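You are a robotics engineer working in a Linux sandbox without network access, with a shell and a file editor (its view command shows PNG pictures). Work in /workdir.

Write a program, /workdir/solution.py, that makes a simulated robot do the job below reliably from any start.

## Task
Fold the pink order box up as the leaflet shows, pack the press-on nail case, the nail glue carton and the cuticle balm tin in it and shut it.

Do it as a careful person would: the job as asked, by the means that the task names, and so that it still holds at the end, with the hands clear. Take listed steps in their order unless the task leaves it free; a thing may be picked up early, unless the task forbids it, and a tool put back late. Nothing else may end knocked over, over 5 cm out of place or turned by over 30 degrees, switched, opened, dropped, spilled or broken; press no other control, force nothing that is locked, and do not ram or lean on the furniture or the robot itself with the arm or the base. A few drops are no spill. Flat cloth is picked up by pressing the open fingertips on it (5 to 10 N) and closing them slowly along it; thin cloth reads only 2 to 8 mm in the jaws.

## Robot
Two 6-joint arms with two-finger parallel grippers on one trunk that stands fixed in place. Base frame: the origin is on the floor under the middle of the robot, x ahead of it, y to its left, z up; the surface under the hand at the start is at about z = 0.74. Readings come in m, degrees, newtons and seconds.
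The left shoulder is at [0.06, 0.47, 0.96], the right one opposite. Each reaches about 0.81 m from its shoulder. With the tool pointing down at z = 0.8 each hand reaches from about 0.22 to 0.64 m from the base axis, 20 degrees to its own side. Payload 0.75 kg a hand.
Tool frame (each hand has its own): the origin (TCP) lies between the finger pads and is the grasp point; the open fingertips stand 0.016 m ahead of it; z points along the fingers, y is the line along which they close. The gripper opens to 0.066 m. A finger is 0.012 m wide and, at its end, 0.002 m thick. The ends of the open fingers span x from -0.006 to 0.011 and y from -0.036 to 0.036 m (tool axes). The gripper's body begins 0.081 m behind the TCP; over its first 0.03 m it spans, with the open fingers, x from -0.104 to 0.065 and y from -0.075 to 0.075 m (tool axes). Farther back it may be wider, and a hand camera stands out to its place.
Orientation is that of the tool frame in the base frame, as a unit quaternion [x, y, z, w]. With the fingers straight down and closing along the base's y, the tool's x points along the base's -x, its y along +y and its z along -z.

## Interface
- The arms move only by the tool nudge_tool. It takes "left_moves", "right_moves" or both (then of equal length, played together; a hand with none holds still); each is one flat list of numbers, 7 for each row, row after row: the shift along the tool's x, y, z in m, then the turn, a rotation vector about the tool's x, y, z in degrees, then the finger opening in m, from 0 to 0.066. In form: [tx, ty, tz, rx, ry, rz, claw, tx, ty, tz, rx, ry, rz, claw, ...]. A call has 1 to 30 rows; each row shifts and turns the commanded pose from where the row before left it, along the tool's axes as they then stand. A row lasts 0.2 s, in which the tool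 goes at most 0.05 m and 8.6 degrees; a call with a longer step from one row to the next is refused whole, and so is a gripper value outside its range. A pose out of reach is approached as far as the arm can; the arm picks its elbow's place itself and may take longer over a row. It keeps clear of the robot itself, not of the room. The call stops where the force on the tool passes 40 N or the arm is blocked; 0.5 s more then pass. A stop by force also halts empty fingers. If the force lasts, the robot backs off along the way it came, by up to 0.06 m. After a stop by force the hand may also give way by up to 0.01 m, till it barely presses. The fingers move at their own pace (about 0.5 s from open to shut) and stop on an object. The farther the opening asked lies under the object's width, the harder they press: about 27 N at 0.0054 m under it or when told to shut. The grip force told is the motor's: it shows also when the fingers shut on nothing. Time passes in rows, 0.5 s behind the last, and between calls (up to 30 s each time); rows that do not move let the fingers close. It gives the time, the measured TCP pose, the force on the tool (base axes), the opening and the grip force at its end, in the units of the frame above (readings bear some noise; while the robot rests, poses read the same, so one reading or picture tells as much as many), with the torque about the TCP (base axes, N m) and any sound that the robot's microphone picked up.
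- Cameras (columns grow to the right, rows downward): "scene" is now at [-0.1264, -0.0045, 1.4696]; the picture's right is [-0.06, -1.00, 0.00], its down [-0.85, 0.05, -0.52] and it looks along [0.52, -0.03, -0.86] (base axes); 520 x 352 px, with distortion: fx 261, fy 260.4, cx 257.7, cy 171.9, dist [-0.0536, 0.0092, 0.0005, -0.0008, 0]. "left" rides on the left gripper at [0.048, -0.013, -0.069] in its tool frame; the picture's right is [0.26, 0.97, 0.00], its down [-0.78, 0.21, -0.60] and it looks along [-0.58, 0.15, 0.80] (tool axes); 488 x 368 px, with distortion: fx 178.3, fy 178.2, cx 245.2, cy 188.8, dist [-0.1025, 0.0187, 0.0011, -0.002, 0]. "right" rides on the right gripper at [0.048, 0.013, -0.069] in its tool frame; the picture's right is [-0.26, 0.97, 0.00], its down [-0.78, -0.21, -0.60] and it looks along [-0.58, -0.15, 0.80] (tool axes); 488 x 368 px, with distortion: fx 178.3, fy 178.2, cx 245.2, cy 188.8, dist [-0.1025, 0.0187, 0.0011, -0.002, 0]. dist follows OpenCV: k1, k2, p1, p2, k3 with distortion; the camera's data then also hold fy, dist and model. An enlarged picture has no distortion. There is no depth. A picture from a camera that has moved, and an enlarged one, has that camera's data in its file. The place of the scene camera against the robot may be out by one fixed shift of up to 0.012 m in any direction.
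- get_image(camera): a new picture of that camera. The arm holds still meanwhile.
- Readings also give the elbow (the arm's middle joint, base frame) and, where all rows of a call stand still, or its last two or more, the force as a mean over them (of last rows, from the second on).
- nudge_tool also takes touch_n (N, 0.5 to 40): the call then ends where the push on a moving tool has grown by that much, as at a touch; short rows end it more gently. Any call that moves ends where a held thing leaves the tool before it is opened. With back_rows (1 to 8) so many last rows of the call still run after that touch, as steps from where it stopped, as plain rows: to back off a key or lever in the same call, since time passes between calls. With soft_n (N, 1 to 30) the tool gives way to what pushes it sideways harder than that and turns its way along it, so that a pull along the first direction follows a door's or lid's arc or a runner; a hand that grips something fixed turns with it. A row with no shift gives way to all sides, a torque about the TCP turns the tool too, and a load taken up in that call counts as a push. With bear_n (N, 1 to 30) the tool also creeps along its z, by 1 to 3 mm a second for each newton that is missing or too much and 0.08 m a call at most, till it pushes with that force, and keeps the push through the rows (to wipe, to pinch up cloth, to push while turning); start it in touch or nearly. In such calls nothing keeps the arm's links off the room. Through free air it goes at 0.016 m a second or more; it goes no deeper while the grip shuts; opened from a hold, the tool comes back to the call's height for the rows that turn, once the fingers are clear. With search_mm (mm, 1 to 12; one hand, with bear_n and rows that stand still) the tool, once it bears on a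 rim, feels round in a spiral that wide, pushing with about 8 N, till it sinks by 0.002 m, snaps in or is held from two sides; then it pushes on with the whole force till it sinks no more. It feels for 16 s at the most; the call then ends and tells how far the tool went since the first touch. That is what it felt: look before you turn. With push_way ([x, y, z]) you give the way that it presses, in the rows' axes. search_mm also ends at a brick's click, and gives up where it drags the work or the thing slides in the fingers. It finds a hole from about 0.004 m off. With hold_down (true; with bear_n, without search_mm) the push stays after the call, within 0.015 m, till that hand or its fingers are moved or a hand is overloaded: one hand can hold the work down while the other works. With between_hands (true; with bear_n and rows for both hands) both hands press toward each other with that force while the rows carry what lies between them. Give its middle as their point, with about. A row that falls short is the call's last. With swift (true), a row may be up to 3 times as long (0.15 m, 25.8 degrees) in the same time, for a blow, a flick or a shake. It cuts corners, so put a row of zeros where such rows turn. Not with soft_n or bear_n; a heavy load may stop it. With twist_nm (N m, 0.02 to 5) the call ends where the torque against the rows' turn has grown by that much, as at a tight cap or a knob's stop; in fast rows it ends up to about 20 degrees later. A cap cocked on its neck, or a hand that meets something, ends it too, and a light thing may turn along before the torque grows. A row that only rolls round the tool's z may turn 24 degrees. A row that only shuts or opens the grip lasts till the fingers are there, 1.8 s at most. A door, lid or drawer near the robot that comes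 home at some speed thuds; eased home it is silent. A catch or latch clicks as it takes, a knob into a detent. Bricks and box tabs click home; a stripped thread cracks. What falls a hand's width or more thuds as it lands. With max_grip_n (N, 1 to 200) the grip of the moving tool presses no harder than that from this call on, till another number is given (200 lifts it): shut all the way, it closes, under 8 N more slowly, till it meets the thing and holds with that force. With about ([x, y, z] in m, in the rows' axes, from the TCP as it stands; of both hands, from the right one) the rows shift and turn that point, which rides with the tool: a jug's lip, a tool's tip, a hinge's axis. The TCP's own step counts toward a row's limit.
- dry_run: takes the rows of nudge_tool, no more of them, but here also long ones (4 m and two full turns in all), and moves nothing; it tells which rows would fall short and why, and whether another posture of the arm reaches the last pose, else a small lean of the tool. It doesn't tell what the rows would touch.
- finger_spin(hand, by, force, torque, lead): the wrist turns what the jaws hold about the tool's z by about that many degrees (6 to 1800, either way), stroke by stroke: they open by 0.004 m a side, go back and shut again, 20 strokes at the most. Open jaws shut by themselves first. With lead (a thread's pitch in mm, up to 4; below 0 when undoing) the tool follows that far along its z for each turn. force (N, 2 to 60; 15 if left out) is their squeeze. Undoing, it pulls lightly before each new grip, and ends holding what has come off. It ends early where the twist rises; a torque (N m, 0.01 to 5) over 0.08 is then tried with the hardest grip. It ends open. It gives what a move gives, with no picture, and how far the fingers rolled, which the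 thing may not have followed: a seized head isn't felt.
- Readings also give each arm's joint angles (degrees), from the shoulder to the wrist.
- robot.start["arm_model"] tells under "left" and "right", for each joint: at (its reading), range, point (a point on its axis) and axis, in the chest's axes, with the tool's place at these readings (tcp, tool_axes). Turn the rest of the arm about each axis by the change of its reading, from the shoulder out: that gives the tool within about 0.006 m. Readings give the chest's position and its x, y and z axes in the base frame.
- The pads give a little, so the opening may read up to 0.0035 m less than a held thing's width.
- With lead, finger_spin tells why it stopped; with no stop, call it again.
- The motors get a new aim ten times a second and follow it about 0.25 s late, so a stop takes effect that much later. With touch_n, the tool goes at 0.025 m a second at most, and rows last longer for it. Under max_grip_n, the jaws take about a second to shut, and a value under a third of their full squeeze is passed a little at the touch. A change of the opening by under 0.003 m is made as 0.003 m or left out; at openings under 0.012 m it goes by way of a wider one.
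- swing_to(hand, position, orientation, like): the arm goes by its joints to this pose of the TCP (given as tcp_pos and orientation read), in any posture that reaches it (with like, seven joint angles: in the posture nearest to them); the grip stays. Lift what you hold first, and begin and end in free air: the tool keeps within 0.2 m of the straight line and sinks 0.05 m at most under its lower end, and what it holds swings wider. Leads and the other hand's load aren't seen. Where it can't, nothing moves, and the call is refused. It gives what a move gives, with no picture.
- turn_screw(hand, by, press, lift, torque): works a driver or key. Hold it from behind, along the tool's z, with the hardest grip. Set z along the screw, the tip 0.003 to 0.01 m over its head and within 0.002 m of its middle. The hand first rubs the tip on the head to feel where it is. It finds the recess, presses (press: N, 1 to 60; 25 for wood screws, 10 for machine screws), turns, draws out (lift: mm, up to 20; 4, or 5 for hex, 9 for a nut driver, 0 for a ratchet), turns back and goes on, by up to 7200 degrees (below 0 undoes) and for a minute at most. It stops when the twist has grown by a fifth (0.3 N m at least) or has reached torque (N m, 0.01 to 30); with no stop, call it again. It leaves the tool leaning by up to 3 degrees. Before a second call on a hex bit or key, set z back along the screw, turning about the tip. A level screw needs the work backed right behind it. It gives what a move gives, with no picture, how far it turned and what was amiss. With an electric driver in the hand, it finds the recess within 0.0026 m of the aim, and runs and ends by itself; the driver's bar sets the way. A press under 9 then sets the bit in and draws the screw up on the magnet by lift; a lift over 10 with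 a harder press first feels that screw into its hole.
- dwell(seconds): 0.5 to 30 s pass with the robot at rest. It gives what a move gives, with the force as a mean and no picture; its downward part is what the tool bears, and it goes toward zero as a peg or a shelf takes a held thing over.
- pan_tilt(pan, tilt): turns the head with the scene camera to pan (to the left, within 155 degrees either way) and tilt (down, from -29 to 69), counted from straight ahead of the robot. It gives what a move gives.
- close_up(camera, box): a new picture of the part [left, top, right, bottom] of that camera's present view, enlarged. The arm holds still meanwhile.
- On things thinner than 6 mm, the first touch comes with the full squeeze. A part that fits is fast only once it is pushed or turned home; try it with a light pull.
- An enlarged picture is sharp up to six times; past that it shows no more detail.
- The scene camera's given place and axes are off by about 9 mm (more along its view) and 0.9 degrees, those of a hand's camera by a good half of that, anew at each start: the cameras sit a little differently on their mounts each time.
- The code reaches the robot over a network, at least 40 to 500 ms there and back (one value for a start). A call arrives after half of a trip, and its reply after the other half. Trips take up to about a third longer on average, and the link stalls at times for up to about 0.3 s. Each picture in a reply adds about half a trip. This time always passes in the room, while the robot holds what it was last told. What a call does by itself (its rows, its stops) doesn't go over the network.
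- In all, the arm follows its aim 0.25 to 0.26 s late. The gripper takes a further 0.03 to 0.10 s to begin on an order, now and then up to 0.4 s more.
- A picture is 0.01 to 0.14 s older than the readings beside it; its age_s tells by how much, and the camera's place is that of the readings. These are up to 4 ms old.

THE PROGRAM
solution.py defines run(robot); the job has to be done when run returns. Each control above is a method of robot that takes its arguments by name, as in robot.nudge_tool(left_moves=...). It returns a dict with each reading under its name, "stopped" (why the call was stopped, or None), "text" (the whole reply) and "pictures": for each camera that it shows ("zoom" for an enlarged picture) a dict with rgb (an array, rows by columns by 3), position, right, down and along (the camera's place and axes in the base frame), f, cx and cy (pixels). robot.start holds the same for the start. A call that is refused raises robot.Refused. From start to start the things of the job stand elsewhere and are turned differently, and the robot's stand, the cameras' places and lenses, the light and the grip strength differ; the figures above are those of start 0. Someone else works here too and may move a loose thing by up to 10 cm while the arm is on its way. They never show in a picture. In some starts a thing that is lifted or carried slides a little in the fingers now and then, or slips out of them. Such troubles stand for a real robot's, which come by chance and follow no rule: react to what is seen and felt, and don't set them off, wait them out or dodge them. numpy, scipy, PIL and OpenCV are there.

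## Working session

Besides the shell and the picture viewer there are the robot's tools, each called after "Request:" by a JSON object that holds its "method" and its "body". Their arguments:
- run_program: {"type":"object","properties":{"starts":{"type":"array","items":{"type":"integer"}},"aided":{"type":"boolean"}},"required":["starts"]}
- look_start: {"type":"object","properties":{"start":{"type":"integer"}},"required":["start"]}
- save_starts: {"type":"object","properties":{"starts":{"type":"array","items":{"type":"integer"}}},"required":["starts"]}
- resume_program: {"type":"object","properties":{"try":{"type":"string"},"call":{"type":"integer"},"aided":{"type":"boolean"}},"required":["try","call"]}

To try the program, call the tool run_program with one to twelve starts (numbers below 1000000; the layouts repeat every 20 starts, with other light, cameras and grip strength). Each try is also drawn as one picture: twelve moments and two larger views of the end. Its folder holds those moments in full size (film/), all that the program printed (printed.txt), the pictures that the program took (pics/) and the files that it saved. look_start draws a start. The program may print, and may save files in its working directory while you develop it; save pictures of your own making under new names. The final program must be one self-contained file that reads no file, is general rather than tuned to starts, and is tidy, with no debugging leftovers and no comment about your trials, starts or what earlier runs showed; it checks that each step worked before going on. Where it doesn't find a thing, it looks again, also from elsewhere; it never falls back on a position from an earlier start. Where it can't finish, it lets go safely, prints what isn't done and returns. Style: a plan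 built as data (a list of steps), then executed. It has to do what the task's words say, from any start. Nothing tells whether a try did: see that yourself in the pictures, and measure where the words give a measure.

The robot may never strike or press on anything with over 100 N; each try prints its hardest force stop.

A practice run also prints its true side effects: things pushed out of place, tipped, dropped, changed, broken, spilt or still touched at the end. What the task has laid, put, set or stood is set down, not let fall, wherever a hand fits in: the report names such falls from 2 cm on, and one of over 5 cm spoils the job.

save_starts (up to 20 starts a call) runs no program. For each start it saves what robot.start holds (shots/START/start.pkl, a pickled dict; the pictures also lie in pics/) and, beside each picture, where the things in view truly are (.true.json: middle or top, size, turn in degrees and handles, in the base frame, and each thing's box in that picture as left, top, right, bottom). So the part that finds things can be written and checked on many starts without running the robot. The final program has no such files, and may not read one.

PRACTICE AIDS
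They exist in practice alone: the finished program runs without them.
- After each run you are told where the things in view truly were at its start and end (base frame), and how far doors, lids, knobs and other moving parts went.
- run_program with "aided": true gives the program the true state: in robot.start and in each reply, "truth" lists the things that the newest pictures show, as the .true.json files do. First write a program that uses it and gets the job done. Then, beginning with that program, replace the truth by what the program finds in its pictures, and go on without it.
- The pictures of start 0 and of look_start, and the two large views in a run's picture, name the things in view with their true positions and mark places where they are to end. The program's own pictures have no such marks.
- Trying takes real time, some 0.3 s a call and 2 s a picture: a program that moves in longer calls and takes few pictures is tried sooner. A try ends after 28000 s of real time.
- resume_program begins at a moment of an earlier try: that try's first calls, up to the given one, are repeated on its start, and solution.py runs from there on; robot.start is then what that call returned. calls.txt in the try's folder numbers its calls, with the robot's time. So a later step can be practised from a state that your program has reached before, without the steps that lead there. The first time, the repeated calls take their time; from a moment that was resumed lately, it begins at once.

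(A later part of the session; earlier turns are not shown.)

```bash
cd /workdir; cat dev/core.py
```

```text
import cv2
import numpy as np
from scipy.ndimage import map_coordinates
from scipy.optimize import least_squares
from scipy.spatial.transform import Rotation

# Lengths are in millimetres and angles in degrees; only the calls to the robot use metres.
TABLE_Z = 740.0
OPEN = 66.0
HANDS = ("left", "right")


class Trouble(Exception):
    """A step could not be done."""


# ---------------------------------------------------------------- geometry

def rot_x(a):
    c, s = np.cos(np.radians(a)), np.sin(np.radians(a))
    return np.array([[1, 0, 0], [0, c, -s], [0, s, c]])


def rot_y(a):
    c, s = np.cos(np.radians(a)), np.sin(np.radians(a))
    return np.array([[c, 0, s], [0, 1, 0], [-s, 0, c]])


def rot_z(a):
    c, s = np.cos(np.radians(a)), np.sin(np.radians(a))
    return np.array([[c, -s, 0], [s, c, 0], [0, 0, 1]])


def rot_vec(v):
    return cv2.Rodrigues(np.radians(np.asarray(v, float)))[0]


def turn_of(R):
    return Rotation.from_matrix(R).as_rotvec(degrees=True)


def pose(p=(0, 0, 0), R=np.eye(3)):
    T = np.eye(4)
    T[:3, :3], T[:3, 3] = R, p
    return T


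def inverse(T):
    return pose(-T[:3, :3].T @ T[:3, 3], T[:3, :3].T)


def carry(T, points):
    return np.asarray(points, float) @ T[:3, :3].T + T[:3, 3]


def nudged(T, x):
    """T shifted by x[:3] and turned by x[3:], both in its own axes."""
    return T @ pose(x[:3], rot_vec(x[3:6]))


def blend(A, B, t):
    return pose(A[:3, 3] * (1 - t) + B[:3, 3] * t, A[:3, :3] @ rot_vec(t * turn_of(A[:3, :3].T @ B[:3, :3])))


def wrap(a):
    return (a + 180.0) % 360.0 - 180.0


def aim(azimuth, tilt, spin=0.0):
    """Fingers leaning by tilt toward azimuth; at spin 0 the jaws close level and the hand camera is below."""
    return rot_z(azimuth) @ rot_y(180 - tilt) @ rot_z(spin)


# ---------------------------------------------------------------- arms

UPPER_ARM, ELBOW_SET, FOREARM, WRIST_TO_TCP = np.hypot(60.0, 300.0), np.degrees(np.arctan2(60, 300)), 300.0, 199.7
JOINT_LAG = np.array([0.12, 0.55, 0.42, 0.2, 0.17, 0.13])
JOINT_SAG = np.array([0.0, 0.9, 0.45, 0.0, 0.0, 0.0])
JOINT_SPRING = np.array([65.0, 265.0, 227.0, 60.0, 60.0, 30.0])  # N m a radian
CAMERA_MOUNT = {"left": pose([47.8, -12.7, -69.3], rot_vec([-31.16, -23.98, 72.44])),
                "right": pose([47.8, 12.7, -69.3], rot_vec([-25.67, -33.40, 100.81]))}


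class Arm:
    """One arm: its kinematics, the errors of its joint readings and the pose it was last told."""

    def __init__(self, name):
        self.name = name
        self.shoulder = np.array([60.0, 470.0 if name == "left" else -470.0, 960.0])
        self.offset = np.zeros(6)
        self.mount = CAMERA_MOUNT[name]
        self.sag = JOINT_SAG.copy()
        self.lead = np.zeros(6)
        self.push = np.zeros(3)
        self.q = self.goal = self.told = None
        self.opening = self.gap = OPEN
        self.force = np.zeros(3)

    def links(self, q):
        base = rot_z(q[0])
        elbow = self.shoulder + base @ rot_y(q[1] + ELBOW_SET)[:, 2] * UPPER_ARM
        fore = base @ rot_y(q[1] + q[2])
        wrist = elbow + fore[:, 2] * FOREARM
        R = fore @ rot_z(q[3]) @ rot_y(q[4]) @ rot_z(q[5])
        return elbow, wrist, pose(wrist + R[:, 2] * WRIST_TO_TCP, R)

    def fk(self, q):
        return self.links(q)[2]

    def ik(self, T):
        w = T[:3, 3] - T[:3, 2] * WRIST_TO_TCP - self.shoulder
        c = (w @ w - UPPER_ARM ** 2 - FOREARM ** 2) / (2 * UPPER_ARM * FOREARM)
        bend = np.arccos(np.clip(c, -1, 1))
        up = np.arctan2(np.hypot(w[0], w[1]), w[2]) - np.arctan2(FOREARM * np.sin(bend), UPPER_ARM + FOREARM * np.cos(bend))
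        q = [np.degrees(np.arctan2(w[1], w[0])), np.degrees(up) - ELBOW_SET, np.degrees(bend) + ELBOW_SET]
        M = (rot_z(q[0]) @ rot_y(q[1] + q[2])).T @ T[:3, :3]
        return np.r_[q, np.degrees([np.arctan2(M[1, 2], M[0, 2]), np.arccos(np.clip(M[2, 2], -1, 1)), np.arctan2(M[2, 1], -M[2, 0])])]

    def wind_up(self, q, push):
        """How far beyond q the joints have to be told to go for the fingertips to press with that force."""
        if not np.any(push):
            return np.zeros(6)
        tips = [carry(self.fk(q + e), [4, 0, 15]) for e in np.vstack([np.zeros(6), 0.01 * np.eye(6)])]
        return np.degrees((np.array(tips[1:]) - tips[0]) / 1000 / np.radians(0.01) @ push / JOINT_SPRING)

    def joints_for(self, T):
        """The readings at which the tool truly is at T."""
        return self.ik(T) - self.offset

    @staticmethod
    def slack(q):
        """Degrees left to the nearest joint limit or awkward posture."""
        return min(68 - q[1], q[1] + 60, (q[2] - 24) / 2, 160 - q[2], 120 - abs(q[3]), q[4] - 12, 122 - q[4], 170 - abs(q[5]))

    @property
    def tool(self):
        """Where the tool truly is."""
        return self.fk(self.q + self.offset)

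    @property
    def target(self):
        """Where the tool was last meant to be."""
        return self.fk(self.goal + self.offset)


class Rig:
    """Both arms, moved in joint space with their friction and sag made up for."""

    def __init__(self, robot):
        self.robot = robot
        self.arms = {name: Arm(name) for name in HANDS}
        self.read(robot.start)
        for arm in self.arms.values():
            self.forget_command(arm)

    def read(self, reply):
        self.reply = reply
        for name, arm in self.arms.items():
            R = Rotation.from_quat(reply[name + "_orientation"]).as_matrix()
            arm.read_pose = pose(np.array(reply[name + "_tcp_pos"]) * 1000, R)
            arm.q = arm.ik(arm.read_pose)
            arm.gap = reply[name + "_opening"] * 1000
            arm.force = np.array(reply[name + "_force"])
            arm.moment = np.array(reply[name + "_moment"])

    @staticmethod
    def forget_command(arm):
        arm.told, arm.goal, arm.lead, arm.push = arm.read_pose, arm.q.copy(), np.zeros(6), np.zeros(3)

    def play(self, tracks, rest=0, **options):
        """Run {hand: [(joints, opening, push), ...]}, one row for each; tells whether all rows ran."""
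        rows = {}
        for name, track in tracks.items():
            arm, rows[name] = self.arms[name], []
            last = arm.goal
            for q, opening, push in list(track) + [track[-1]] * rest:
                way = q - last
                arm.lead = np.clip(arm.lead + 8 * way, -JOINT_LAG, JOINT_LAG)
                T = arm.fk(q - arm.sag + arm.lead + arm.wind_up(q, push))
                step = inverse(arm.told) @ T
                rows[name].append([*(step[:3, 3] / 1000), *turn_of(step[:3, :3]), opening / 1000])
                arm.told, last, arm.opening, arm.push = T, q, opening, push
            arm.goal = last
        count = max(len(r) for r in rows.values())
        for name in rows:
            rows[name] += [[0, 0, 0, 0, 0, 0, rows[name][-1][6]]] * (count - len(rows[name]))
        for first in range(0, count, 30):
            moves = {name + "_moves": [float(x) for row in r[first:first + 30] for x in row] for name, r in rows.items()}
            self.read(self.robot.nudge_tool(**moves, **options))
            if self.reply["stopped"] or "short" in self.reply["text"]:
                for name in rows:
                    self.forget_command(self.arms[name])
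                return False
        return True

    def track(self, name, poses, opening=None, speed=150.0, by_joints=False, push=None):
        """Rows that lead through the given true poses at about that speed (mm a second)."""
        arm = self.arms[name]
        opening = arm.opening if opening is None else opening
        push = arm.push if push is None else np.asarray(push, float)
        track, A, qa = [], arm.target, arm.goal
        for B in poses:
            qb = arm.joints_for(B)
            if arm.slack(qb) < -2:
                raise Trouble(f"the {name} hand cannot reach {B[:3, 3].round()}")
            if by_joints:
                count = np.max(np.abs(qb - qa) / [3, 3, 4, 5, 5, 6]) * 150 / speed
                count = max(count, np.linalg.norm(B[:3, 3] - A[:3, 3]) / (0.2 * speed), np.linalg.norm(turn_of(A[:3, :3].T @ B[:3, :3])) / 5)
            else:
                count = max(np.linalg.norm(B[:3, 3] - A[:3, 3]) / (0.2 * speed), np.linalg.norm(turn_of(A[:3, :3].T @ B[:3, :3])) / 6)
            count = int(np.ceil(max(count, np.linalg.norm(push - arm.push) / 3 / len(poses)) + 1e-6))
            for t in np.arange(1, count + 1) / count:
                track.append(qa + (qb - qa) * t if by_joints else arm.joints_for(blend(A, B, t)))
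            A, qa = B, qb
        return [(q, opening, arm.push + (push - arm.push) * (k + 1) / len(track)) for k, q in enumerate(track)]

    def move(self, name, poses, opening=None, speed=150.0, by_joints=False, push=None, rest=0, **options):
        return self.play({name: self.track(name, poses, opening, speed, by_joints, push)}, rest, **options)

    def grip(self, name, opening, rest=4, **options):
        arm = self.arms[name]
        self.play({name: [(arm.goal, opening, arm.push)]}, rest, **options)
        return arm.gap

    def settle(self, name, tolerance=1.0, tries=4):
        """In free air: trim the command until the tool is where it was meant to be."""
        arm = self.arms[name]
        for _ in range(tries):
            if np.linalg.norm(arm.tool[:3, 3] - arm.target[:3, 3]) < tolerance:
                break
            miss = arm.goal - arm.q
            lead = np.clip(arm.lead + 12 * miss, -JOINT_LAG, JOINT_LAG)
            arm.sag -= 0.8 * miss * (lead * arm.lead > 0)
            arm.lead = lead
            self.play({name: [(arm.goal, arm.opening, arm.push)]}, rest=1)
```

```bash
cd /workdir; cat dev/vision.py
```

```text
# ---------------------------------------------------------------- the blank

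CARD = 3.0
SIDE_X, WALL_Y, EAR_Y, WALL = 81.5, 66.6, 63.2, 47.1


def _panels():
    """name: (parent, point on the crease, crease axis, outline, which outline edges are cut), all lying flat."""
    def both(half):
        return half + [(-x, y) for x, y in half[::-1]]

    panels = {
        "base": (None, (0, 0), (1, 0), both([(81.5, -66.6), (81.5, 66.6)]), "----"),
        "front": ("base", (0, -66.6), (-1, 0), both([(81.5, -113.6), (81.5, -66.6)]), "c-c-"),
        "top": ("front", (0, -113.6), (-1, 0), both([(78.6, -120.4), (78.6, -113.6)]), "c-c-"),
        "inner": ("top", (0, -120.4), (-1, 0),
                  both([(27, -163.8), (29, -166.9), (60, -166.9), (62, -163.8), (76.1, -163.8), (78.6, -120.4)]), "ccccc-cccccc"),
        "back": ("base", (0, 66.6), (1, 0), both([(81.5, 66.6), (81.5, 113.7)]), "c-c-"),
        "lid": ("back", (0, 113.7), (1, 0), both([(77, 113.7), (77, 236.5)]), "----"),
        "flap": ("lid", (0, 236.5), (1, 0), both([(71.2, 236.5), (60.8, 274.9)]), "ccc-")}
    for hand, s in (("left", -1), ("right", 1)):
        for name, parent, at, axis, outline, cuts in (
                ("side", "base", (81.5, 0), (0, -s), [(81.5, -63.2), (128.7, -63.2), (128.7, 63.2), (81.5, 63.2)], "-c--"),
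                ("front ear", hand + " side", (0, -63.2), (-1, 0),
                 [(83.2, -121.8), (117, -121.8), (126.8, -101), (126.8, -63.2), (83.2, -63.2)], "ccc-c"),
                ("back ear", hand + " side", (0, 63.2), (1, 0),
                 [(83.2, 63.2), (126.6, 63.2), (126.6, 98), (117, 116.5), (83.2, 116.5)], "-cccc"),
                ("wing", "lid", (77, 0), (0, -s),
                 [(77, 119), (87, 122.5), (97, 131.6), (108, 148), (115.6, 163), (115.6, 215.2), (77, 229.3)], "cccccc-")):
            panels[f"{hand} {name}"] = (parent, (s * at[0], at[1]), axis, [(s * x, y) for x, y in outline], cuts)
    return panels


PANELS = _panels()
CREASES = [name for name in PANELS if name != "base"]


def panel_poses(angles):
    """For each panel the motion that takes it from the flat blank to where it is."""
    poses = {"base": np.eye(4)}
    for name in CREASES:
        parent, at, axis = PANELS[name][:3]
        R = rot_vec(np.array([*axis, 0.0]) * angles.get(name, 0.0))
        at = np.array([*at, CARD / 2])
        poses[name] = poses[parent] @ pose(at - R @ at, R)
    return poses


def edge_samples(name, step, kinds="c"):
    """Points along a panel's edges, with the outward normal of each."""
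    outline, cuts = np.array(PANELS[name][3], float), PANELS[name][4]
    points, normals = [], []
    for a, b, cut in zip(outline, np.roll(outline, -1, 0), cuts):
        length = np.linalg.norm(b - a)
        if cut not in kinds or length < 8:
            continue
        along = (b - a) / length
        normal = np.array([along[1], -along[0]])
        normal *= np.sign(normal @ (a - outline.mean(0)))
        count = max(1, int((length - 4) / step))
        for u in (np.arange(count) + 0.5) / count:
            points.append([*(a + along * (2 + u * (length - 4))), CARD])
            normals.append([*normal, 0])
    return np.array(points).reshape(-1, 3), np.array(normals).reshape(-1, 3)


def in_blank(points):
    found = np.zeros(len(points), bool)
    for panel in PANELS.values():
        outline = np.array(panel[3], np.float32)
        found |= [cv2.pointPolygonTest(outline, (float(x), float(y)), False) >= 0 for x, y in points[:, :2]]
    return found


def _flat_outline():
    points, normals = (np.vstack(part) for part in zip(*(edge_samples(name, 6) for name in PANELS)))
    free = ~(in_blank(points + 4 * normals) | in_blank(points + 9 * normals))
    return points[free], normals[free]


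FLAT_POINTS, FLAT_NORMALS = _flat_outline()


def on_table(x, y, yaw):
    return pose([x, y, TABLE_Z], rot_z(yaw))


# ---------------------------------------------------------------- pictures

class Picture:
    """One picture with its lens. Camera poses have x to the right, y down and z along the view."""

    def __init__(self, data):
        self.rgb = np.asarray(data["rgb"])
        self.focal = np.array([data["f"], data.get("fy", data["f"])], float)
        self.centre = np.array([data["cx"], data["cy"]], float)
        self.dist = np.array(data.get("dist", np.zeros(5)), float)
        axes = np.stack([data["right"], data["down"], data["along"]], 1)
        self.given = pose(np.array(data["position"]) * 1000, Rotation.from_matrix(axes).as_matrix())
        self.camera = self.given

    @property
    def grey(self):
        return self.rgb.astype(np.float32).mean(2)

    @property
    def magenta(self):
        return self.rgb.astype(np.float32) @ np.array([1, -2, 1], np.float32)

    def project(self, points, camera=None):
        """Pixels of the points, and which of them lie in the picture."""
        d = carry(inverse(self.camera if camera is None else camera), points)
        x, y = np.moveaxis(d[..., :2] / np.maximum(d[..., 2:], 0.1), -1, 0)
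        k1, k2, p1, p2, _ = self.dist
        r2 = x * x + y * y
        gain = 1 + k1 * np.minimum(r2, 4) + k2 * np.minimum(r2, 4) ** 2
        uv = np.stack([x * gain + 2 * p1 * x * y + p2 * (r2 + 2 * x * x), y * gain + p1 * (r2 + 2 * y * y) + 2 * p2 * x * y], -1)
        uv = uv * self.focal + self.centre
        size = np.array(self.rgb.shape[1::-1])
        return uv, (d[..., 2] > 10) & (r2 < 4) & np.all((uv > 3) & (uv < size - 4), -1)

    def top_view(self, xs, ys, z, frame=np.eye(4)):
        """The level plane at height z of the frame, as an array [x, y]; black where it is not in the picture."""
        X, Y = np.meshgrid(xs, ys, indexing="ij")
        uv, seen = self.project(carry(frame, np.stack([X, Y, np.full(X.shape, float(z))], -1)))
        uv = np.clip(uv, -9, 9999).astype(np.float32)
        return cv2.remap(self.rgb, uv[..., 0], uv[..., 1], cv2.INTER_LINEAR).astype(np.float32) * seen[..., None]

    def profiles(self, layers, points, along, outward, reach):
        """Cuts through the layers across the picture of each edge point, at half-pixel steps."""
        uv, seen = self.project(points)
        t = self.project(points + 0.5 * along)[0] - uv
        t /= np.linalg.norm(t, axis=1)[:, None] + 1e-9
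        n = np.stack([t[:, 1], -t[:, 0]], 1)
        n *= np.where(np.sum((self.project(points + 0.5 * outward)[0] - uv) * n, 1) < 0, -1, 1)[:, None]
        steps = np.arange(-reach - 4, reach + 4.01, 0.5)
        grid = uv[:, None, None] + steps[:, None, None] * n[:, None, None] + np.array([-1.5, 0, 1.5])[:, None] * t[:, None, None]
        cuts = [map_coordinates(layer, [grid[..., 1], grid[..., 0]], order=1, mode="nearest").mean(2) for layer in layers]
        return uv, n, seen, cuts


def shifted(cuts, by):
    return cuts[:, 8 + by:cuts.shape[1] - 8 + by]


def drop(cuts):
    return shifted(cuts, -2) - shifted(cuts, 2) + 0.5 * (shifted(cuts, -1) - shifted(cuts, 1))


def best_step(score, allowed):
    """Offset in pixels and height of the highest allowed peak of each row."""
    peak = np.zeros_like(allowed)
    peak[:, 1:-1] = (score[:, 1:-1] >= score[:, :-2]) & (score[:, 1:-1] >= score[:, 2:])
    height = np.where(peak & allowed, score, 0)
    rows, k = np.arange(len(score)), np.clip(height.argmax(1), 1, score.shape[1] - 2)
    a, b, c = score[rows, k - 1], score[rows, k], score[rows, k + 1]
    fine = np.clip(0.5 * (a - c) / np.minimum(a - 2 * b + c, -1e-3), -1, 1)
    return (k + fine - (score.shape[1] - 1) / 2) / 2, height.max(1)


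def pink_edges(picture, points, outward, reach):
    """Where pink ends against something that is not the robot, near each point of a flat outline."""
    uv, n, seen, (m, v) = picture.profiles((picture.magenta, picture.grey), points, np.cross(outward, [0, 0, 1]), outward, reach)
    inside = shifted(m, -6)
    allowed = (shifted(v, 8) > 0.35 * shifted(v, -8)) & (inside > 0.1 * shifted(v, -6)) & (inside > 15) & (shifted(m, 6) < 0.45 * inside)
    offset, height = best_step(drop(m), allowed)
    return seen & (height > 12), uv + offset[:, None] * n, n


def pink_mask(view):
    grey = view.mean(2)
    return (view @ np.array([1, -2, 1], np.float32) > np.minimum(0.18 * grey, 22)) & (grey > 60) & (view[..., 0] > view[..., 2])


def find_flat_blank(picture, near=None):
    """Rough place of the flat blank and the share of it that was seen, by trying its outline at every turn."""
    step, half = 4.0, 76
    if near is None:
        xs, ys, yaws = np.arange(-200, 1100, step), np.arange(-950, 950, step), np.arange(-180, 180, 3.0)
    else:
        around = np.arange(-half - 14, half + 15) * step
        xs, ys, yaws = near[0] + around, near[1] + around, near[2] + np.arange(-8, 9, 2.0)
    view = picture.top_view(xs, ys, TABLE_Z + CARD)
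    votes = np.where(pink_mask(view), 1, np.where(view.mean(2) > 70, -1, 0)).astype(np.float32)
    place, share = near, 0.0
    for yaw in yaws:
        shape = np.zeros((2 * half + 1,) * 2, np.uint8)
        for panel in PANELS.values():
            corners = np.array(panel[3]) @ rot_z(yaw)[:2, :2].T / step + half
            cv2.fillPoly(shape, [np.round(corners[:, ::-1] * 16).astype(np.int32)], 1, shift=4)
        rim = cv2.dilate(shape, np.ones((9, 9), np.uint8)) - shape
        score = cv2.matchTemplate(votes, shape.astype(np.float32) - rim, cv2.TM_CCORR)
        i, j = np.unravel_index(score.argmax(), score.shape)
        if score[i, j] / shape.sum() > share:
            place, share = np.array([xs[i + half], ys[j + half], yaw]), score[i, j] / shape.sum()
    return place, share


# ---------------------------------------------------------------- calibration

FINGER = np.array([[-0.9, -0.15, 15.5], [9.0, -0.15, 15.5], [-0.9, 1.3, 15.5], [9.0, 1.3, 15.5],
                   [-11.9, 2.9, -15], [15.3, 2.9, -15], [-11.9, 14.05, -15], [15.3, 14.05, -15]])


def finger_edges(picture, mount, gap, reach):
    """The outline of both fingertips in a hand's picture: tool points, where they are seen and the normals there."""
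    points, along, outward = [], [], []
    for side in (-1, 1):
        corners = (FINGER + [0, gap / 2, 0]) * [1, side, 1]
        d = carry(inverse(mount), corners)
        hull = list(cv2.convexHull((1000 * d[:, :2] / d[:, 2:]).astype(np.float32), returnPoints=False).ravel())
        for a, b in zip(hull, hull[1:] + hull[:1]):
            if (a, b).count(5) or min(a, b) >= 4 or abs(a - b) == 2:
                continue
            for u in np.linspace(0.15, 0.85, 8 if max(a, b) >= 4 else 3):
                points.append(corners[a] + u * (corners[b] - corners[a]))
                along.append((corners[b] - corners[a]) / 30)
                outward.append((points[-1] - corners.mean(0)) / 10)
    points, camera = np.array(points), picture.camera
    picture.camera = mount
    uv, n, seen, (v,) = picture.profiles((picture.grey,), points, np.array(along), np.array(outward), reach)
    picture.camera = camera
    offset, height = best_step(-drop(v), (shifted(v, -6) < 0.6 * shifted(v, 6)) & (shifted(v, 6) > 60))
    found = seen & (height > 30)
    return points[found], (uv + offset[:, None] * n)[found], n[found]


def robust_fit(residuals, start, scale):
    return least_squares(residuals, start, loss="soft_l1" if scale > 1 else "cauchy", f_scale=scale, max_nfev=25, x_scale="jac").x


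def place_camera(picture, place, reaches=(14, 10, 6, 3, 2)):
    """Refine a picture's camera pose against the flat blank; returns the edges that agree with it."""
    blank = on_table(*place)
    picture.camera = blank @ inverse(on_table(*find_flat_blank(picture, place)[0])) @ picture.camera
    points, outward = carry(blank, FLAT_POINTS), FLAT_NORMALS @ blank[:3, :3].T
    first, x = picture.camera, np.zeros(6)
    for reach in reaches:
        found, seen_at, n = pink_edges(picture, points, outward, reach)

        def misses(x):
            return np.sum((picture.project(points[found], nudged(first, x))[0] - seen_at[found]) * n[found], 1)

        x = robust_fit(lambda x: np.r_[misses(x), x / [10, 10, 10, 3, 3, 3]], x, max(0.4, reach / 8))
        picture.camera = nudged(first, x)
    keep = np.abs(misses(x)) < 1
    return FLAT_POINTS[found][keep], seen_at[found][keep], n[found][keep]


def calibrate(arms, place, scene_views, hand_views):
    """Fit the blank's place, the joint offsets and all camera mounts to the views of the flat blank.

    scene_views holds (picture, edges), hand_views (hand, joints, picture, edges, finger edges).
    Returns the blank's place, the scene camera's correction and the median miss of each hand view in pixels."""
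    spread = np.r_[[30, 30, 5], [7, 7, 12, 0.6, 0.6, 0.6], np.tile([1, 0.7, 0.7, 2.5, 1.5, 3, 6, 6, 8, 0.35, 0.35, 0.35], 2)]
    part = {"left": slice(9, 21), "right": slice(21, 33)}

    def across(picture, camera, points, seen_at, n):
        return np.sum((picture.project(points, camera)[0] - seen_at) * n, 1)

    def misses(x):
        blank = on_table(*(place + x[:3]))
        out = [across(picture, nudged(picture.given, x[3:9]), carry(blank, edges[0]), *edges[1:]) for picture, edges in scene_views]
        for k, (name, q, picture, edges, fingers) in enumerate(hand_views):
            own = x[part[name]]
            mount = nudged(CAMERA_MOUNT[name], own[6:])
            camera = arms[name].fk(q + own[:6] + x[33 + 6 * k:39 + 6 * k]) @ mount
            out.append(np.r_[across(picture, camera, carry(blank, edges[0]), *edges[1:]), across(picture, mount, *fingers)])
        return out

    spread = np.r_[spread, np.tile([0.06, 0.1, 0.1, 0.15, 0.15, 0.15], len(hand_views))]
    x = np.zeros(len(spread))
    for scale in (6, 3, 1, 0.5, 0.5):
        r = np.concatenate(misses(x))
        J = np.stack([(np.concatenate(misses(x + 0.01 * e)) - r) / 0.01 for e in np.eye(len(x))], 1)
        weight = 1 / (1 + (r / scale) ** 2) if scale < 6 else np.ones(len(r))
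        x -= np.linalg.solve(J.T @ (J * weight[:, None]) + np.diag(spread ** -2.0), J.T @ (r * weight) + x / spread ** 2)
    for name, arm in arms.items():
        arm.offset, arm.mount = x[part[name]][:6], nudged(CAMERA_MOUNT[name], x[part[name]][6:])
    return place + x[:3], x[3:9], x[33:].reshape(-1, 6), [np.median(np.abs(r)) for r in misses(x)]
```

```bash
cd /workdir; cat dev/space.py dev/job.py dev/debug.py build.py e.py
```

```text
# ---------------------------------------------------------------- room for the hands

PLATE_X, PLATE_TOP = 195.0, 850.0


def _block(xs, ys, zs):
    return [(x, y, z) for x in xs for y in ys for z in zs]


GRIPPER_BODY = np.array(_block((-25, 20), (-75, -38, 0, 38, 75), (-81, -111)) + _block((35, 65), (-22, 22), (-60, -90))
                        + _block((-60, -104), (-22, 22), (-85, -135)) + _block((-30, 30), (-30, 30), (-140, -180, -225)), float)


def hand_points(opening, body=True):
    """Points on the outside of the gripper, in its own axes."""
    finger = np.array(_block((-1, 9), (1,), (15.5,)) + _block((-12, 16), (3, 14), (-15,)) + _block((-22, 22), (5, 22), (-42, -75)), float)
    finger[:, 1] += opening / 2
    return np.vstack([finger, finger * [1, -1, 1]] + [GRIPPER_BODY] * body)


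def plate_gap(points):
    """Distance of the nearest point from the robot's own plate."""
    return np.min(np.maximum(points[:, 0] - PLATE_X, points[:, 2] - PLATE_TOP))
# ---------------------------------------------------------------- the job

PARK = {"left": pose([300, 400, 1010], aim(0, 0)), "right": pose([290, -400, 1020], aim(0, 0))}
CRUISE_Z = 900.0


class Job:
    def __init__(self, robot):
        self.rig = Rig(robot)
        self.place = None
        self.angles = dict.fromkeys(CREASES, 0.0)
        self.scene_fix = np.zeros(6)

    @property
    def box(self):
        return on_table(*self.place)

    def scene(self, box=None):
        robot = self.rig.robot
        reply = robot.get_image(camera="scene") if box is None else robot.close_up(camera="scene", box=[int(v) for v in box])
        picture = Picture(next(iter(reply["pictures"].values())))
        picture.camera = nudged(picture.given, self.scene_fix)
        return picture

    def zoom_on(self, points, margin=6):
        uv = self.overview.project(points)[0]
        size = np.array(self.overview.rgb.shape[1::-1])
        span = min(1.0, np.max((np.ptp(uv, axis=0) + 2 * margin) / size))
        half = max(span, 1 / 6) * size / 2
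        middle = np.clip((uv.min(0) + uv.max(0)) / 2, half, size - half)
        return self.scene(np.round(np.r_[middle - half, middle + half]))

    def hand_picture(self, name):
        arm = self.rig.arms[name]
        picture = Picture(self.rig.robot.get_image(camera=name)["pictures"][name])
        picture.camera = arm.tool @ arm.mount
        return picture

    def park(self, name):
        arm = self.rig.arms[name]
        self.rig.move(name, [PARK[name]], OPEN, speed=220, by_joints=True)

    def find_blank(self):
        for name in HANDS:
            self.park(name)
            self.rig.read(self.rig.robot.swing_to(hand=name, position=list(PARK[name][:3, 3] / 1000), orientation=[0, 1, 0, 0]))
            arm = self.rig.arms[name]
            arm.told, arm.goal, arm.lead = PARK[name], arm.ik(PARK[name]), np.zeros(6)
        self.rig.robot.pan_tilt(pan=0, tilt=56)
        self.overview = self.scene()
        self.place, share = find_flat_blank(self.overview)

    def survey_poses(self, name, count=6):
        """Poses over the blank that tell most about the arm's errors."""
        arm, rng = self.rig.arms[name], np.random.default_rng(0)
        lens = Picture(self.rig.robot.start["pictures"][name])
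        points = carry(self.box, FLAT_POINTS[::3])
        choices = []
        for _ in range(6000):
            q = np.r_[0, 0, 0, rng.uniform(-50, 50), rng.uniform(25, 110), rng.uniform(-130, 130)]
            wrist = carry(self.box, rng.uniform([-300, -300, 150], [300, 200, 340]))
            q[:3] = arm.ik(pose(wrist + [0, 0, WRIST_TO_TCP]))[:3]
            T = arm.fk(q)
            hand = carry(T, hand_points(OPEN))
            if arm.slack(q) < 4 or hand[:, 2].min() < TABLE_Z + 60 or plate_gap(hand) < 35 or T[2, 2] > -0.5:
                continue
            if carry(inverse(self.box), hand)[:, 1].max() > 230:
                continue
            uv, seen = lens.project(points, T @ arm.mount)
            seen &= (uv[:, 1] < 0.5 * lens.rgb.shape[0]) | (np.abs(uv[:, 0] - lens.centre[0]) < 50)
            if seen.mean() > 0.45 and np.linalg.norm(T[:3, 3] - self.box[:3, 3]) < 260:
                J = [inverse(T) @ arm.fk(q + e) for e in np.eye(6)]
                J = np.array([np.r_[d[:3, 3], 3 * turn_of(d[:3, :3])] for d in J]).T
                J = np.hstack([J, np.eye(6)[:, 3:] * 3, np.vstack([T[:2, :3].T, np.zeros((3, 2))])])
                choices.append((q, seen.mean() * J.T @ J))
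            if len(choices) == 150:
                break
        known, chosen = np.eye(11), []
        for _ in range(min(count, len(choices))):
            q, gain = choices.pop(int(np.argmax([np.linalg.slogdet(known + gain)[1] for _, gain in choices])))
            known = known + gain
            chosen.append(q)
        return [arm.fk(q) for q in sorted(chosen, key=lambda q: q[5])]

    def hop(self, name, T, opening=None, height=CRUISE_Z):
        arm = self.rig.arms[name]
        qa, qb = arm.goal + arm.offset, arm.ik(T)
        way = []
        for t in (0.25, 0.5, 0.75):
            M = arm.fk(qa + (qb - qa) * t)
            M[2, 3] += max(0, TABLE_Z + 70 - carry(M, hand_points(OPEN))[:, 2].min())
            way.append(M if arm.slack(arm.joints_for(M)) > 0 else arm.fk(qa + (qb - qa) * t))
        return self.rig.move(name, way + [T], opening, speed=220, by_joints=True, rest=2)

    def calibrate(self):
        close = self.zoom_on(carry(self.box, FLAT_POINTS))
        scene_views = [(close, place_camera(close, self.place))]
        hand_views = []
        for name in HANDS:
            arm = self.rig.arms[name]
            for k, T in enumerate(self.survey_poses(name)):
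                self.hop(name, T, (OPEN, 45.0)[k % 2])
                self.rig.read(self.rig.robot.dwell(seconds=1.0))
                picture = self.hand_picture(name)
                hand_views.append((name, arm.q, arm.gap, picture, place_camera(picture, self.place)))
            self.hop(name, PARK[name], OPEN)
        place = self.place
        for reach in (0, 5, 2):
            views = [(name, q, picture, edges, finger_edges(picture, self.rig.arms[name].mount, gap, reach or 20) if reach else (np.zeros((0, 3)), np.zeros((0, 2)), np.zeros((0, 2))))
                     for name, q, gap, picture, edges in hand_views]
            self.place, self.scene_fix, play, misses = calibrate(self.rig.arms, place, scene_views, views)
            print('cal', reach, self.place, self.scene_fix, np.array(misses))
            for arm in self.rig.arms.values(): print('   ', arm.offset, arm.mount[:3, 3], turn_of(inverse(CAMERA_MOUNT[arm.name])[:3, :3] @ arm.mount[:3, :3]))
        print([(len(v[3][0]), len(v[4][0])) for v in views]); print('play rms', play.std(0))
        self.overview.camera = nudged(self.overview.given, self.scene_fix)

# ---- development aids
import pickle, base64, zlib
np.set_printoptions(precision=2, suppress=True, linewidth=170)
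class Spy:
    def __init__(self, robot, n=0):
        self._r, self.n, self.start, self.Refused, self.truth = robot, n, robot.start, robot.Refused, {}
    def __getattr__(self, name):
        f = getattr(self._r, name)
        def call(**kw):
            r = f(**kw); self.n += 1
            for t in r.get('truth', []) if r.get('pictures') else []: self.truth[t['name']] = dict(t, n=self.n)
            extra = [l for l in r['text'].split('\n') if not l.startswith(('left_', 'right_', 'chest', 'head', 'time_s', 'taken', 'stops so far', 'hardest press')) and 'joints allow' not in l]
            if extra and name not in ('close_up', 'get_image'): print('   #', self.n, extra)
            return r
        return call
    def told(self):
        out = []
        for k, t in self.truth.items():
            if t['n'] != self.n: continue
            if k == 'pink order box': out.append(f"box {t['centre']} {t['yaw']} tilt {t['tilt']}")
            elif 'now' in t and abs(t['now']) > 0.5: out.append(f"{k[15:]} {t['now']}")
        return '; '.join(out)
def checkpoint(job, label):
    robot = job.rig.robot; job.rig.robot = None; reply = job.rig.reply; job.rig.reply = None
    open(f'ck_{robot.n}.pkl', 'wb').write(pickle.dumps(flat(job)))
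    job.rig.robot = robot; job.rig.reply = reply
    print('CHECKPOINT', label, 'call', robot.n)
def flat(o):
    if type(o).__module__ not in ('builtins', 'numpy') and hasattr(o, '__dict__'): return ('@', type(o).__name__, flat(o.__dict__))
    if isinstance(o, dict): return {k: flat(v) for k, v in o.items()}
    if isinstance(o, list): return [flat(v) for v in o]
    return o
def unflat(o):
    if isinstance(o, tuple) and len(o) == 3 and isinstance(o[0], str) and o[0] == '@':
        x = object.__new__(globals()[o[1]]); x.__dict__.update(unflat(o[2])); return x
    if isinstance(o, dict): return {k: unflat(v) for k, v in o.items()}
    if isinstance(o, list): return [unflat(v) for v in o]
    return o
def restore(robot):
    job = unflat(pickle.loads(zlib.decompress(base64.b64decode(SAVED))))
    job.rig.robot = Spy(robot, SAVED_CALL); job.rig.reply = robot.start
    for a in job.rig.arms.values():
        if not hasattr(a, 'push'): a.push = np.zeros(3)
        if a.sag[2] < 0: a.sag = JOINT_SAG.copy()
    return job
def tipoff(side, o): return np.array([4, side * (o / 2 + 0.6), 15.5])
class X:
    def __init__(s, job): s.job = job; s.rig = job.rig; s.side = {'left': 0, 'right': 0}; s.R = {}
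    def T(s, h, P, R=None, side=None, o=None):
        a = s.rig.arms[h]; o = a.opening if o is None else o
        R = s.R[h] = (inverse(s.job.box) @ a.target)[:3, :3] if R is None else R
        if side == 'low': side = -1 if R[2, 1] > 0 else 1
        if side is not None: s.side[h] = side
        return s.job.box @ pose(np.array(P, float) - R @ tipoff(s.side[h], o), R)
    def tell(s, h, P=None):
        a = s.rig.arms[h]; M = inverse(s.job.box) @ a.tool; B = s.job.box[:3, :3]
        print(h[0], '' if P is None else np.round(P, 1), 'is', carry(M, tipoff(s.side[h], a.gap)).round(1), 'rot', (B.T @ turn_of(a.tool[:3, :3] @ a.target[:3, :3].T)).round(1), 'F', (B.T @ a.force).round(1), 'gap %.1f' % a.gap)
    def hop(s, h, P, R=None, side=None, o=None):
        s.job.hop(h, s.T(h, P, R, side, o), o); s.tell(h, P)
    def go(s, h, P, R=None, side=None, o=None, speed=60, settle=0, quiet=0, F=None, **kw):
        if F is not None: kw['push'] = s.job.box[:3, :3] @ np.array(F, float)
        s.rig.move(h, [s.T(h, P, R, side, o)], o, speed=speed, **kw)
        if settle: s.rig.settle(h)
        if not quiet: s.tell(h, P)
    def see(s, cam='scene', pts=None):
        if cam == 'scene': p = s.job.zoom_on(carry(s.job.box, pts if pts is not None else [(x, y, z) for x in (-130, 130) for y in (-130, 130) for z in (0, 50)]))
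        else: p = s.job.hand_picture(cam)
        print('   SEE', s.rig.robot.n, cam, s.rig.robot.told()); return p

def jac(a, q):
    T = a.fk(q); J = []
    for e in np.eye(6):
        D = a.fk(q + 0.01 * e); J.append(np.r_[(D[:3, 3] - T[:3, 3]) / 1000, np.radians(turn_of(D[:3, :3] @ T[:3, :3].T))] / np.radians(0.01))
    return np.array(J).T
def torques(a): return jac(a, a.q).T @ np.r_[a.force, a.moment]
"""build.py exp.py [run_dir call] : glue dev files + experiment (+ saved state) into solution.py"""
import sys,base64,zlib,os
parts=[f for f in ('dev/core.py','dev/vision.py','dev/space.py','dev/job.py') if os.path.exists(f)]
s='\n\n'.join(open(f).read() for f in parts)+open('dev/debug.py').read()
if len(sys.argv)>2:
    s+=f"SAVED_CALL={sys.argv[3]}\nSAVED='"+base64.b64encode(zlib.compress(open(f'runs/{sys.argv[2]}/ck_{sys.argv[3]}.pkl','rb').read())).decode()+"'\n"
open('solution.py','w').write(s+open(sys.argv[1]).read())
def run(robot):
    job=restore(robot); x=X(job); a=job.rig.arms['right']; h='right'
    s=90
    side=x.side[h]=-1 if aim(180,20,s)[2,1]>0 else 1
    def tb(): x.tell(h); print('      B',carry(inverse(job.box)@a.tool,tipoff(-side,a.gap)).round(1),job.rig.reply['right_grasp_force'])
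    g=job.rig.grip(h,48,rest=6,max_grip_n=4); tb()
    def go(t,F,f): job.rig.move(h,[x.T(h,[-67-(66-g)/2,0,3],aim(180,t,s),side,g)],speed=30,rest=1,max_grip_n=f,push=job.box[:3,:3]@F); tb(); x.see(h)
    go(-2.5,[0,0,-16],4); go(-2.5,[4,0,-18],8)
    checkpoint(job,'pressed')
    for t in (0,4,8,11,14,17,22,29):
        go(t,[4,0,-18],9)
        if a.gap<51: return
    x.see()
    checkpoint(job,'rolled')
    go(t,[0,0,-4],9)
    job.rig.grip(h,66); x.see(h)
    x.go(h,[-66,0,40],F=[0,0,0]); x.see(h); job.rig.robot.dwell(seconds=10); x.see(h)
```

```bash
cd /workdir; ls runs; ls runs/022_start5 runs/022_start5/pics | head -60; ls v; cat shots/5/pics/000_scene.true.json | head -c 6000
```

```text
002_start19
003_start19
004_start19
005_start19
006_start19
006_start5
007_start19
007_start5
008_start19
009_start19
010_start5
011_start5
012_start5
013_start5
014_start5
015_start5
016_start5
017_start13
017_start5
018_start5
019_start5
020_start5
021_start5
022_start5
runs/022_start5:
calls.txt
ck_69.pkl
film
film.png
pics
printed.txt
solution.py

runs/022_start5/pics:
085_right.json
085_right.png
088_right.json
088_right.png
090_right.json
090_right.png
093_right.json
093_right.png
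095_right.json
095_right.png
097_right.json
097_right.png
099_right.json
099_right.png
101_right.json
101_right.png
104_right.json
104_right.png
106_right.json
106_right.png
108_right.json
108_right.png
a.png
all0.png
all1.png
b.png
{"time_s": 0.0, "things": [{"name": "pink order box", "centre": [0.327, -0.139, 0.741], "size": [0.163, 0.133, 0.003], "yaw": -146.0, "tilt": 0, "foot_top_z": [0.74, 0.743], "box": [272, 202, 334, 258]}, {"name": "press-on nail case", "centre": [0.509, -0.004, 0.756], "size": [0.08, 0.045, 0.017], "yaw": -132.0, "tilt": 0, "foot_top_z": [0.748, 0.765], "box": [251, 171, 275, 191]}, {"name": "pink order box inside", "top": [0.328, -0.14, 0.743], "size": [0.136, 0.096], "yaw": -146.0}, {"name": "nail glue carton", "centre": [0.45, 0.05, 0.756], "size": [0.07, 0.026, 0.017], "yaw": -132.0, "tilt": 0, "foot_top_z": [0.748, 0.765], "box": [238, 184, 257, 202]}, {"name": "cuticle balm tin", "centre": [0.394, 0.1, 0.756], "size": [0.042, 0.042, 0.017], "yaw": -132.0, "tilt": 0, "foot_top_z": [0.748, 0.765], "box": [226, 198, 238, 211]}, {"name": "pink order box left front ear", "centre": [0.362, -0.003, 0.741], "handles": [[0.341, 0.01, 0.741]], "moves": "turns", "axis": [0.83, 0.56, 0.0], "pivot": [0.379, -0.027, 0.741], "now": -0.0, "shut_open": [90.0, 0.0], "box": [251, 208, 272, 225]}, {"name": "order board", "centre": [0.45, 0.05, 0.744], "size": [0.12, 0.24, 0.008], "yaw": -132.0, "tilt": 0, "foot_top_z": [0.74, 0.748], "box": [211, 168, 282, 226]}, {"name": "pink order box back wall", "centre": [0.378, -0.214, 0.741], "moves": "turns", "axis": [-0.83, -0.56, 0.0], "pivot": [0.364, -0.194, 0.741], "now": -0.0, "shut_open": [90.0, 0.0], "box": [304, 197, 345, 237]}, {"name": "pink order box right side", "centre": [0.24, -0.198, 0.741], "moves":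 "turns", "axis": [-0.56, 0.83, 0.0], "pivot": [0.259, -0.185, 0.741], "now": -0.0, "shut_open": [90.0, 0.0], "box": [303, 238, 344, 260]}, {"name": "pink order box front wall", "centre": [0.276, -0.064, 0.741], "moves": "turns", "axis": [0.83, 0.56, 0.0], "pivot": [0.289, -0.084, 0.741], "now": -0.0, "shut_open": [90.0, 0.0], "box": [259, 219, 302, 259]}, {"name": "pink order box inner wall", "centre": [0.246, -0.02, 0.741], "handles": [[0.238, -0.008, 0.741]], "moves": "turns", "axis": [0.83, 0.56, 0.0], "pivot": [0.259, -0.039, 0.741], "now": 0.0, "shut_open": [90.0, 0.0], "box": [247, 227, 281, 258]}, {"name": "pink order box left side", "centre": [0.414, -0.08, 0.741], "moves": "turns", "axis": [0.56, -0.83, 0.0], "pivot": [0.394, -0.093, 0.741], "now": -0.0, "shut_open": [90.0, 0.0], "box": [266, 193, 302, 218]}, {"name": "pink order box wall top", "centre": [0.261, -0.042, 0.741], "moves": "turns", "axis": [0.83, 0.56, 0.0], "pivot": [0.263, -0.045, 0.741], "now": -0.0, "shut_open": [90.0, 0.0], "box": [259, 225, 283, 258]}, {"name": "pink order box right back ear", "centre": [0.29, -0.272, 0.741], "handles": [[0.305, -0.286, 0.741]], "moves": "turns", "axis": [-0.83, -0.56, 0.0], "pivot": [0.275, -0.251, 0.741], "now": 0.0, "shut_open": [90.0, 0.0], "box": [334, 231, 353, 249]}, {"name": "pink order box right front ear", "centre": [0.188, -0.121, 0.741], "handles": [[0.179, -0.1, 0.741]], "moves": "turns", "axis": [0.83, 0.56, 0.0], "pivot": [0.204, -0.146, 0.741], "now": -0.0, "shut_open": [90.0, 0.0]}, {"name": "pink order box left back ear", "centre": [0.464, -0.154, 0.741], "handles": [[0.467, -0.176, 0.741]], "moves": "turns", "axis": [-0.83, -0.56, 0.0], "pivot": [0.45, -0.132, 0.741], "now": 0.0, "shut_open": [90.0, 0.0], "box": [295, 190, 313, 201]}]}
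```

View /workdir/start0/pics/000_scene.png

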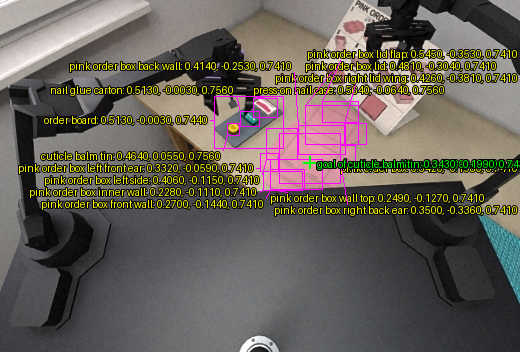

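View /workdir/runs/022_start5/film.png

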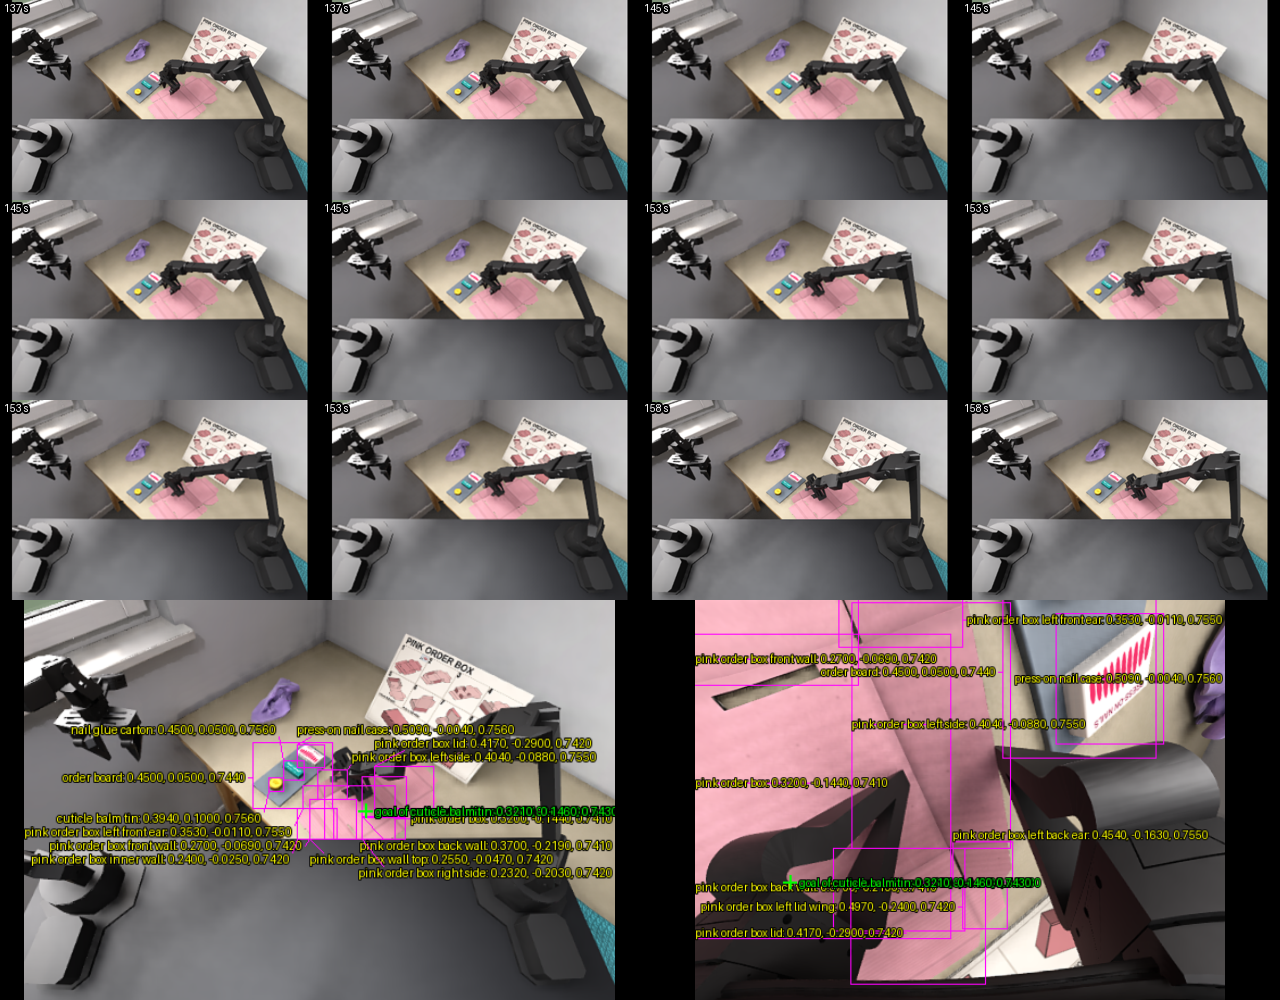

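```bash
cd /workdir; cat runs/022_start5/printed.txt; cat tops.py; python3 tops.py 0 1 2 3 4 5 6 7 8 9 10 11; cat mont.py
```

```text
r  is [-71.1  -1.6   3.8] rot [-0.4 -0.1  0.1] F [0.4 0.6 8.2] gap 59.6
      B [-131.9   -1.7    1.1] 5.0
r  is [-71.3  -1.4   3.7] rot [-0.4 -0.1  0.1] F [-13.3  -2.8  10.1] gap 59.3
      B [-131.8   -1.6    1. ] 5.3
   SEE 67 right box [0.329, -0.137, 0.741] -146.0 tilt 0
r  is [-70.4  -1.2   3.6] rot [-0.3 -0.5 -0. ] F [-7.4 -0.4 11.5] gap 56.6
      B [-128.2   -1.2    0.6] 5.1
   SEE 69 right box [0.325, -0.14, 0.741] -146.0 tilt 0
CHECKPOINT pressed call 69
r  is [-68.   -0.5   3.5] rot [-0.  -1.5 -0.2] F [-13.5  -2.   16.7] gap 53.6
      B [-122.7   -0.3    2.1] 7.0
   SEE 71 right box [0.322, -0.143, 0.741] -146.0 tilt 0; left side 1.9
r  is [-67.6  -0.5   3.5] rot [-0.1 -1.3 -0.2] F [-13.1  -2.1  15.4] gap 53.4
      B [-122.1   -0.3    6. ] 8.4
   SEE 73 right box [0.322, -0.143, 0.741] -146.0 tilt 0; left side 6.7
r  is [-67.5  -0.4   3.6] rot [ 0.  -1.2 -0.3] F [-13.5  -2.7  15.6] gap 53.1
      B [-121.4   -0.1   10. ] 7.9
   SEE 75 right box [0.321, -0.143, 0.741] -146.0 tilt 0; left side 11.4
r  is [-67.1  -0.3   3.5] rot [ 0.1 -1.7 -0.4] F [-12.8  -2.   15.8] gap 52.9
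      B [-120.4    0.1   12.3] 7.4
   SEE 77 right box [0.321, -0.143, 0.741] -146.0 tilt 0; left side 14.4
r  is [-66.4  -0.2   3.7] rot [ 0.4 -1.7 -0.4] F [-12.2  -2.3  16.3] gap 52.4
      B [-118.7    0.1   15.2] 8.2
   SEE 79 right box [0.32, -0.144, 0.741] -146.0 tilt 0; left side 17.5
r  is [-66.   -0.    3.6] rot [ 0.1 -2.1 -0.5] F [-10.9  -3.   16.6] gap 52.4
      B [-117.8    0.4   17.4] 7.3
   SEE 81 right box [0.32, -0.144, 0.741] -146.0 tilt 0; left side 20.7
r  is [-65.9   0.1   3.7] rot [ 0.4 -1.3 -0.6] F [-11.4  -2.7  16.1] gap 52.0
      B [-115.6    0.5   22.5] 8.0
   SEE 83 right box [0.32, -0.144, 0.741] -146.0 tilt 0; left side 27.2
r  is [-67.4   0.4   3.9] rot [ 0.9 -1.4 -0.5] F [-8.9 -3.2 15.6] gap 49.5
      B [-112.3    0.4   27.4] 5.9
   SEE 85 right box [0.32, -0.144, 0.741] -146.0 tilt 0; left side 33.7
import sys,pickle,json
exec(open('dev/core.py').read()); exec(open('dev/vision.py').read())
ims=[]
for s in map(int,sys.argv[1:]):
    d=pickle.load(open(f'shots/{s}/start.pkl','rb')); p=Picture(d['pictures']['scene'])
    k=2.5; xs=np.arange(850,-50,-k); ys=np.arange(500,-750,-k)
    v=p.top_view(xs,ys,743).astype(np.uint8).copy()
    P=lambda x,y:(int((500-y)/k),int((850-x)/k))
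    for sy,c in ((470,(0,0,255)),(-470,(255,0,0))):
        for r in (597,700): cv2.circle(v,P(60,sy),int(r/k),c,1)
    cv2.line(v,P(190,500),P(190,-750),(255,255,0),1)
    t=json.load(open(f'shots/{s}/pics/000_scene.true.json'))['things']
    for o in t:
        if o['name']=='pink order box':
            B=on_table(o['centre'][0]*1000,o['centre'][1]*1000,o['yaw'])
            for pn in PANELS.values():
                c=carry(B,[(x,y,0) for x,y in pn[3]]); cv2.polylines(v,[np.array([P(*q[:2]) for q in c])],True,(160,0,160),1)
            cv2.putText(v,f"{s} {o['centre'][:2]} {o['yaw']}",(3,14),0,0.45,(255,255,0),1)
    ims.append(v)
while len(ims)%3: ims.append(ims[0]*0)
cv2.imwrite('v/a.png',np.vstack([np.hstack(ims[i:i+3]) for i in range(0,len(ims),3)])[...,::-1])
import sys
from PIL import Image, ImageDraw
out=sys.argv[1]; cols=int(sys.argv[2]); fs=sys.argv[3:]
ims=[Image.open(f).convert('RGB') for f in fs]
w=max(i.size[0] for i in ims); h=max(i.size[1] for i in ims)
rows=(len(ims)+cols-1)//cols
im=Image.new('RGB',(cols*w,rows*h))
for k,(i,f) in enumerate(zip(ims,fs)):
    im.paste(i,((k%cols)*w,(k//cols)*h)); ImageDraw.Draw(im).text(((k%cols)*w+3,(k//cols)*h+3),f.split('/')[-1][:-4],fill=(255,255,0))
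im.save(out)
```

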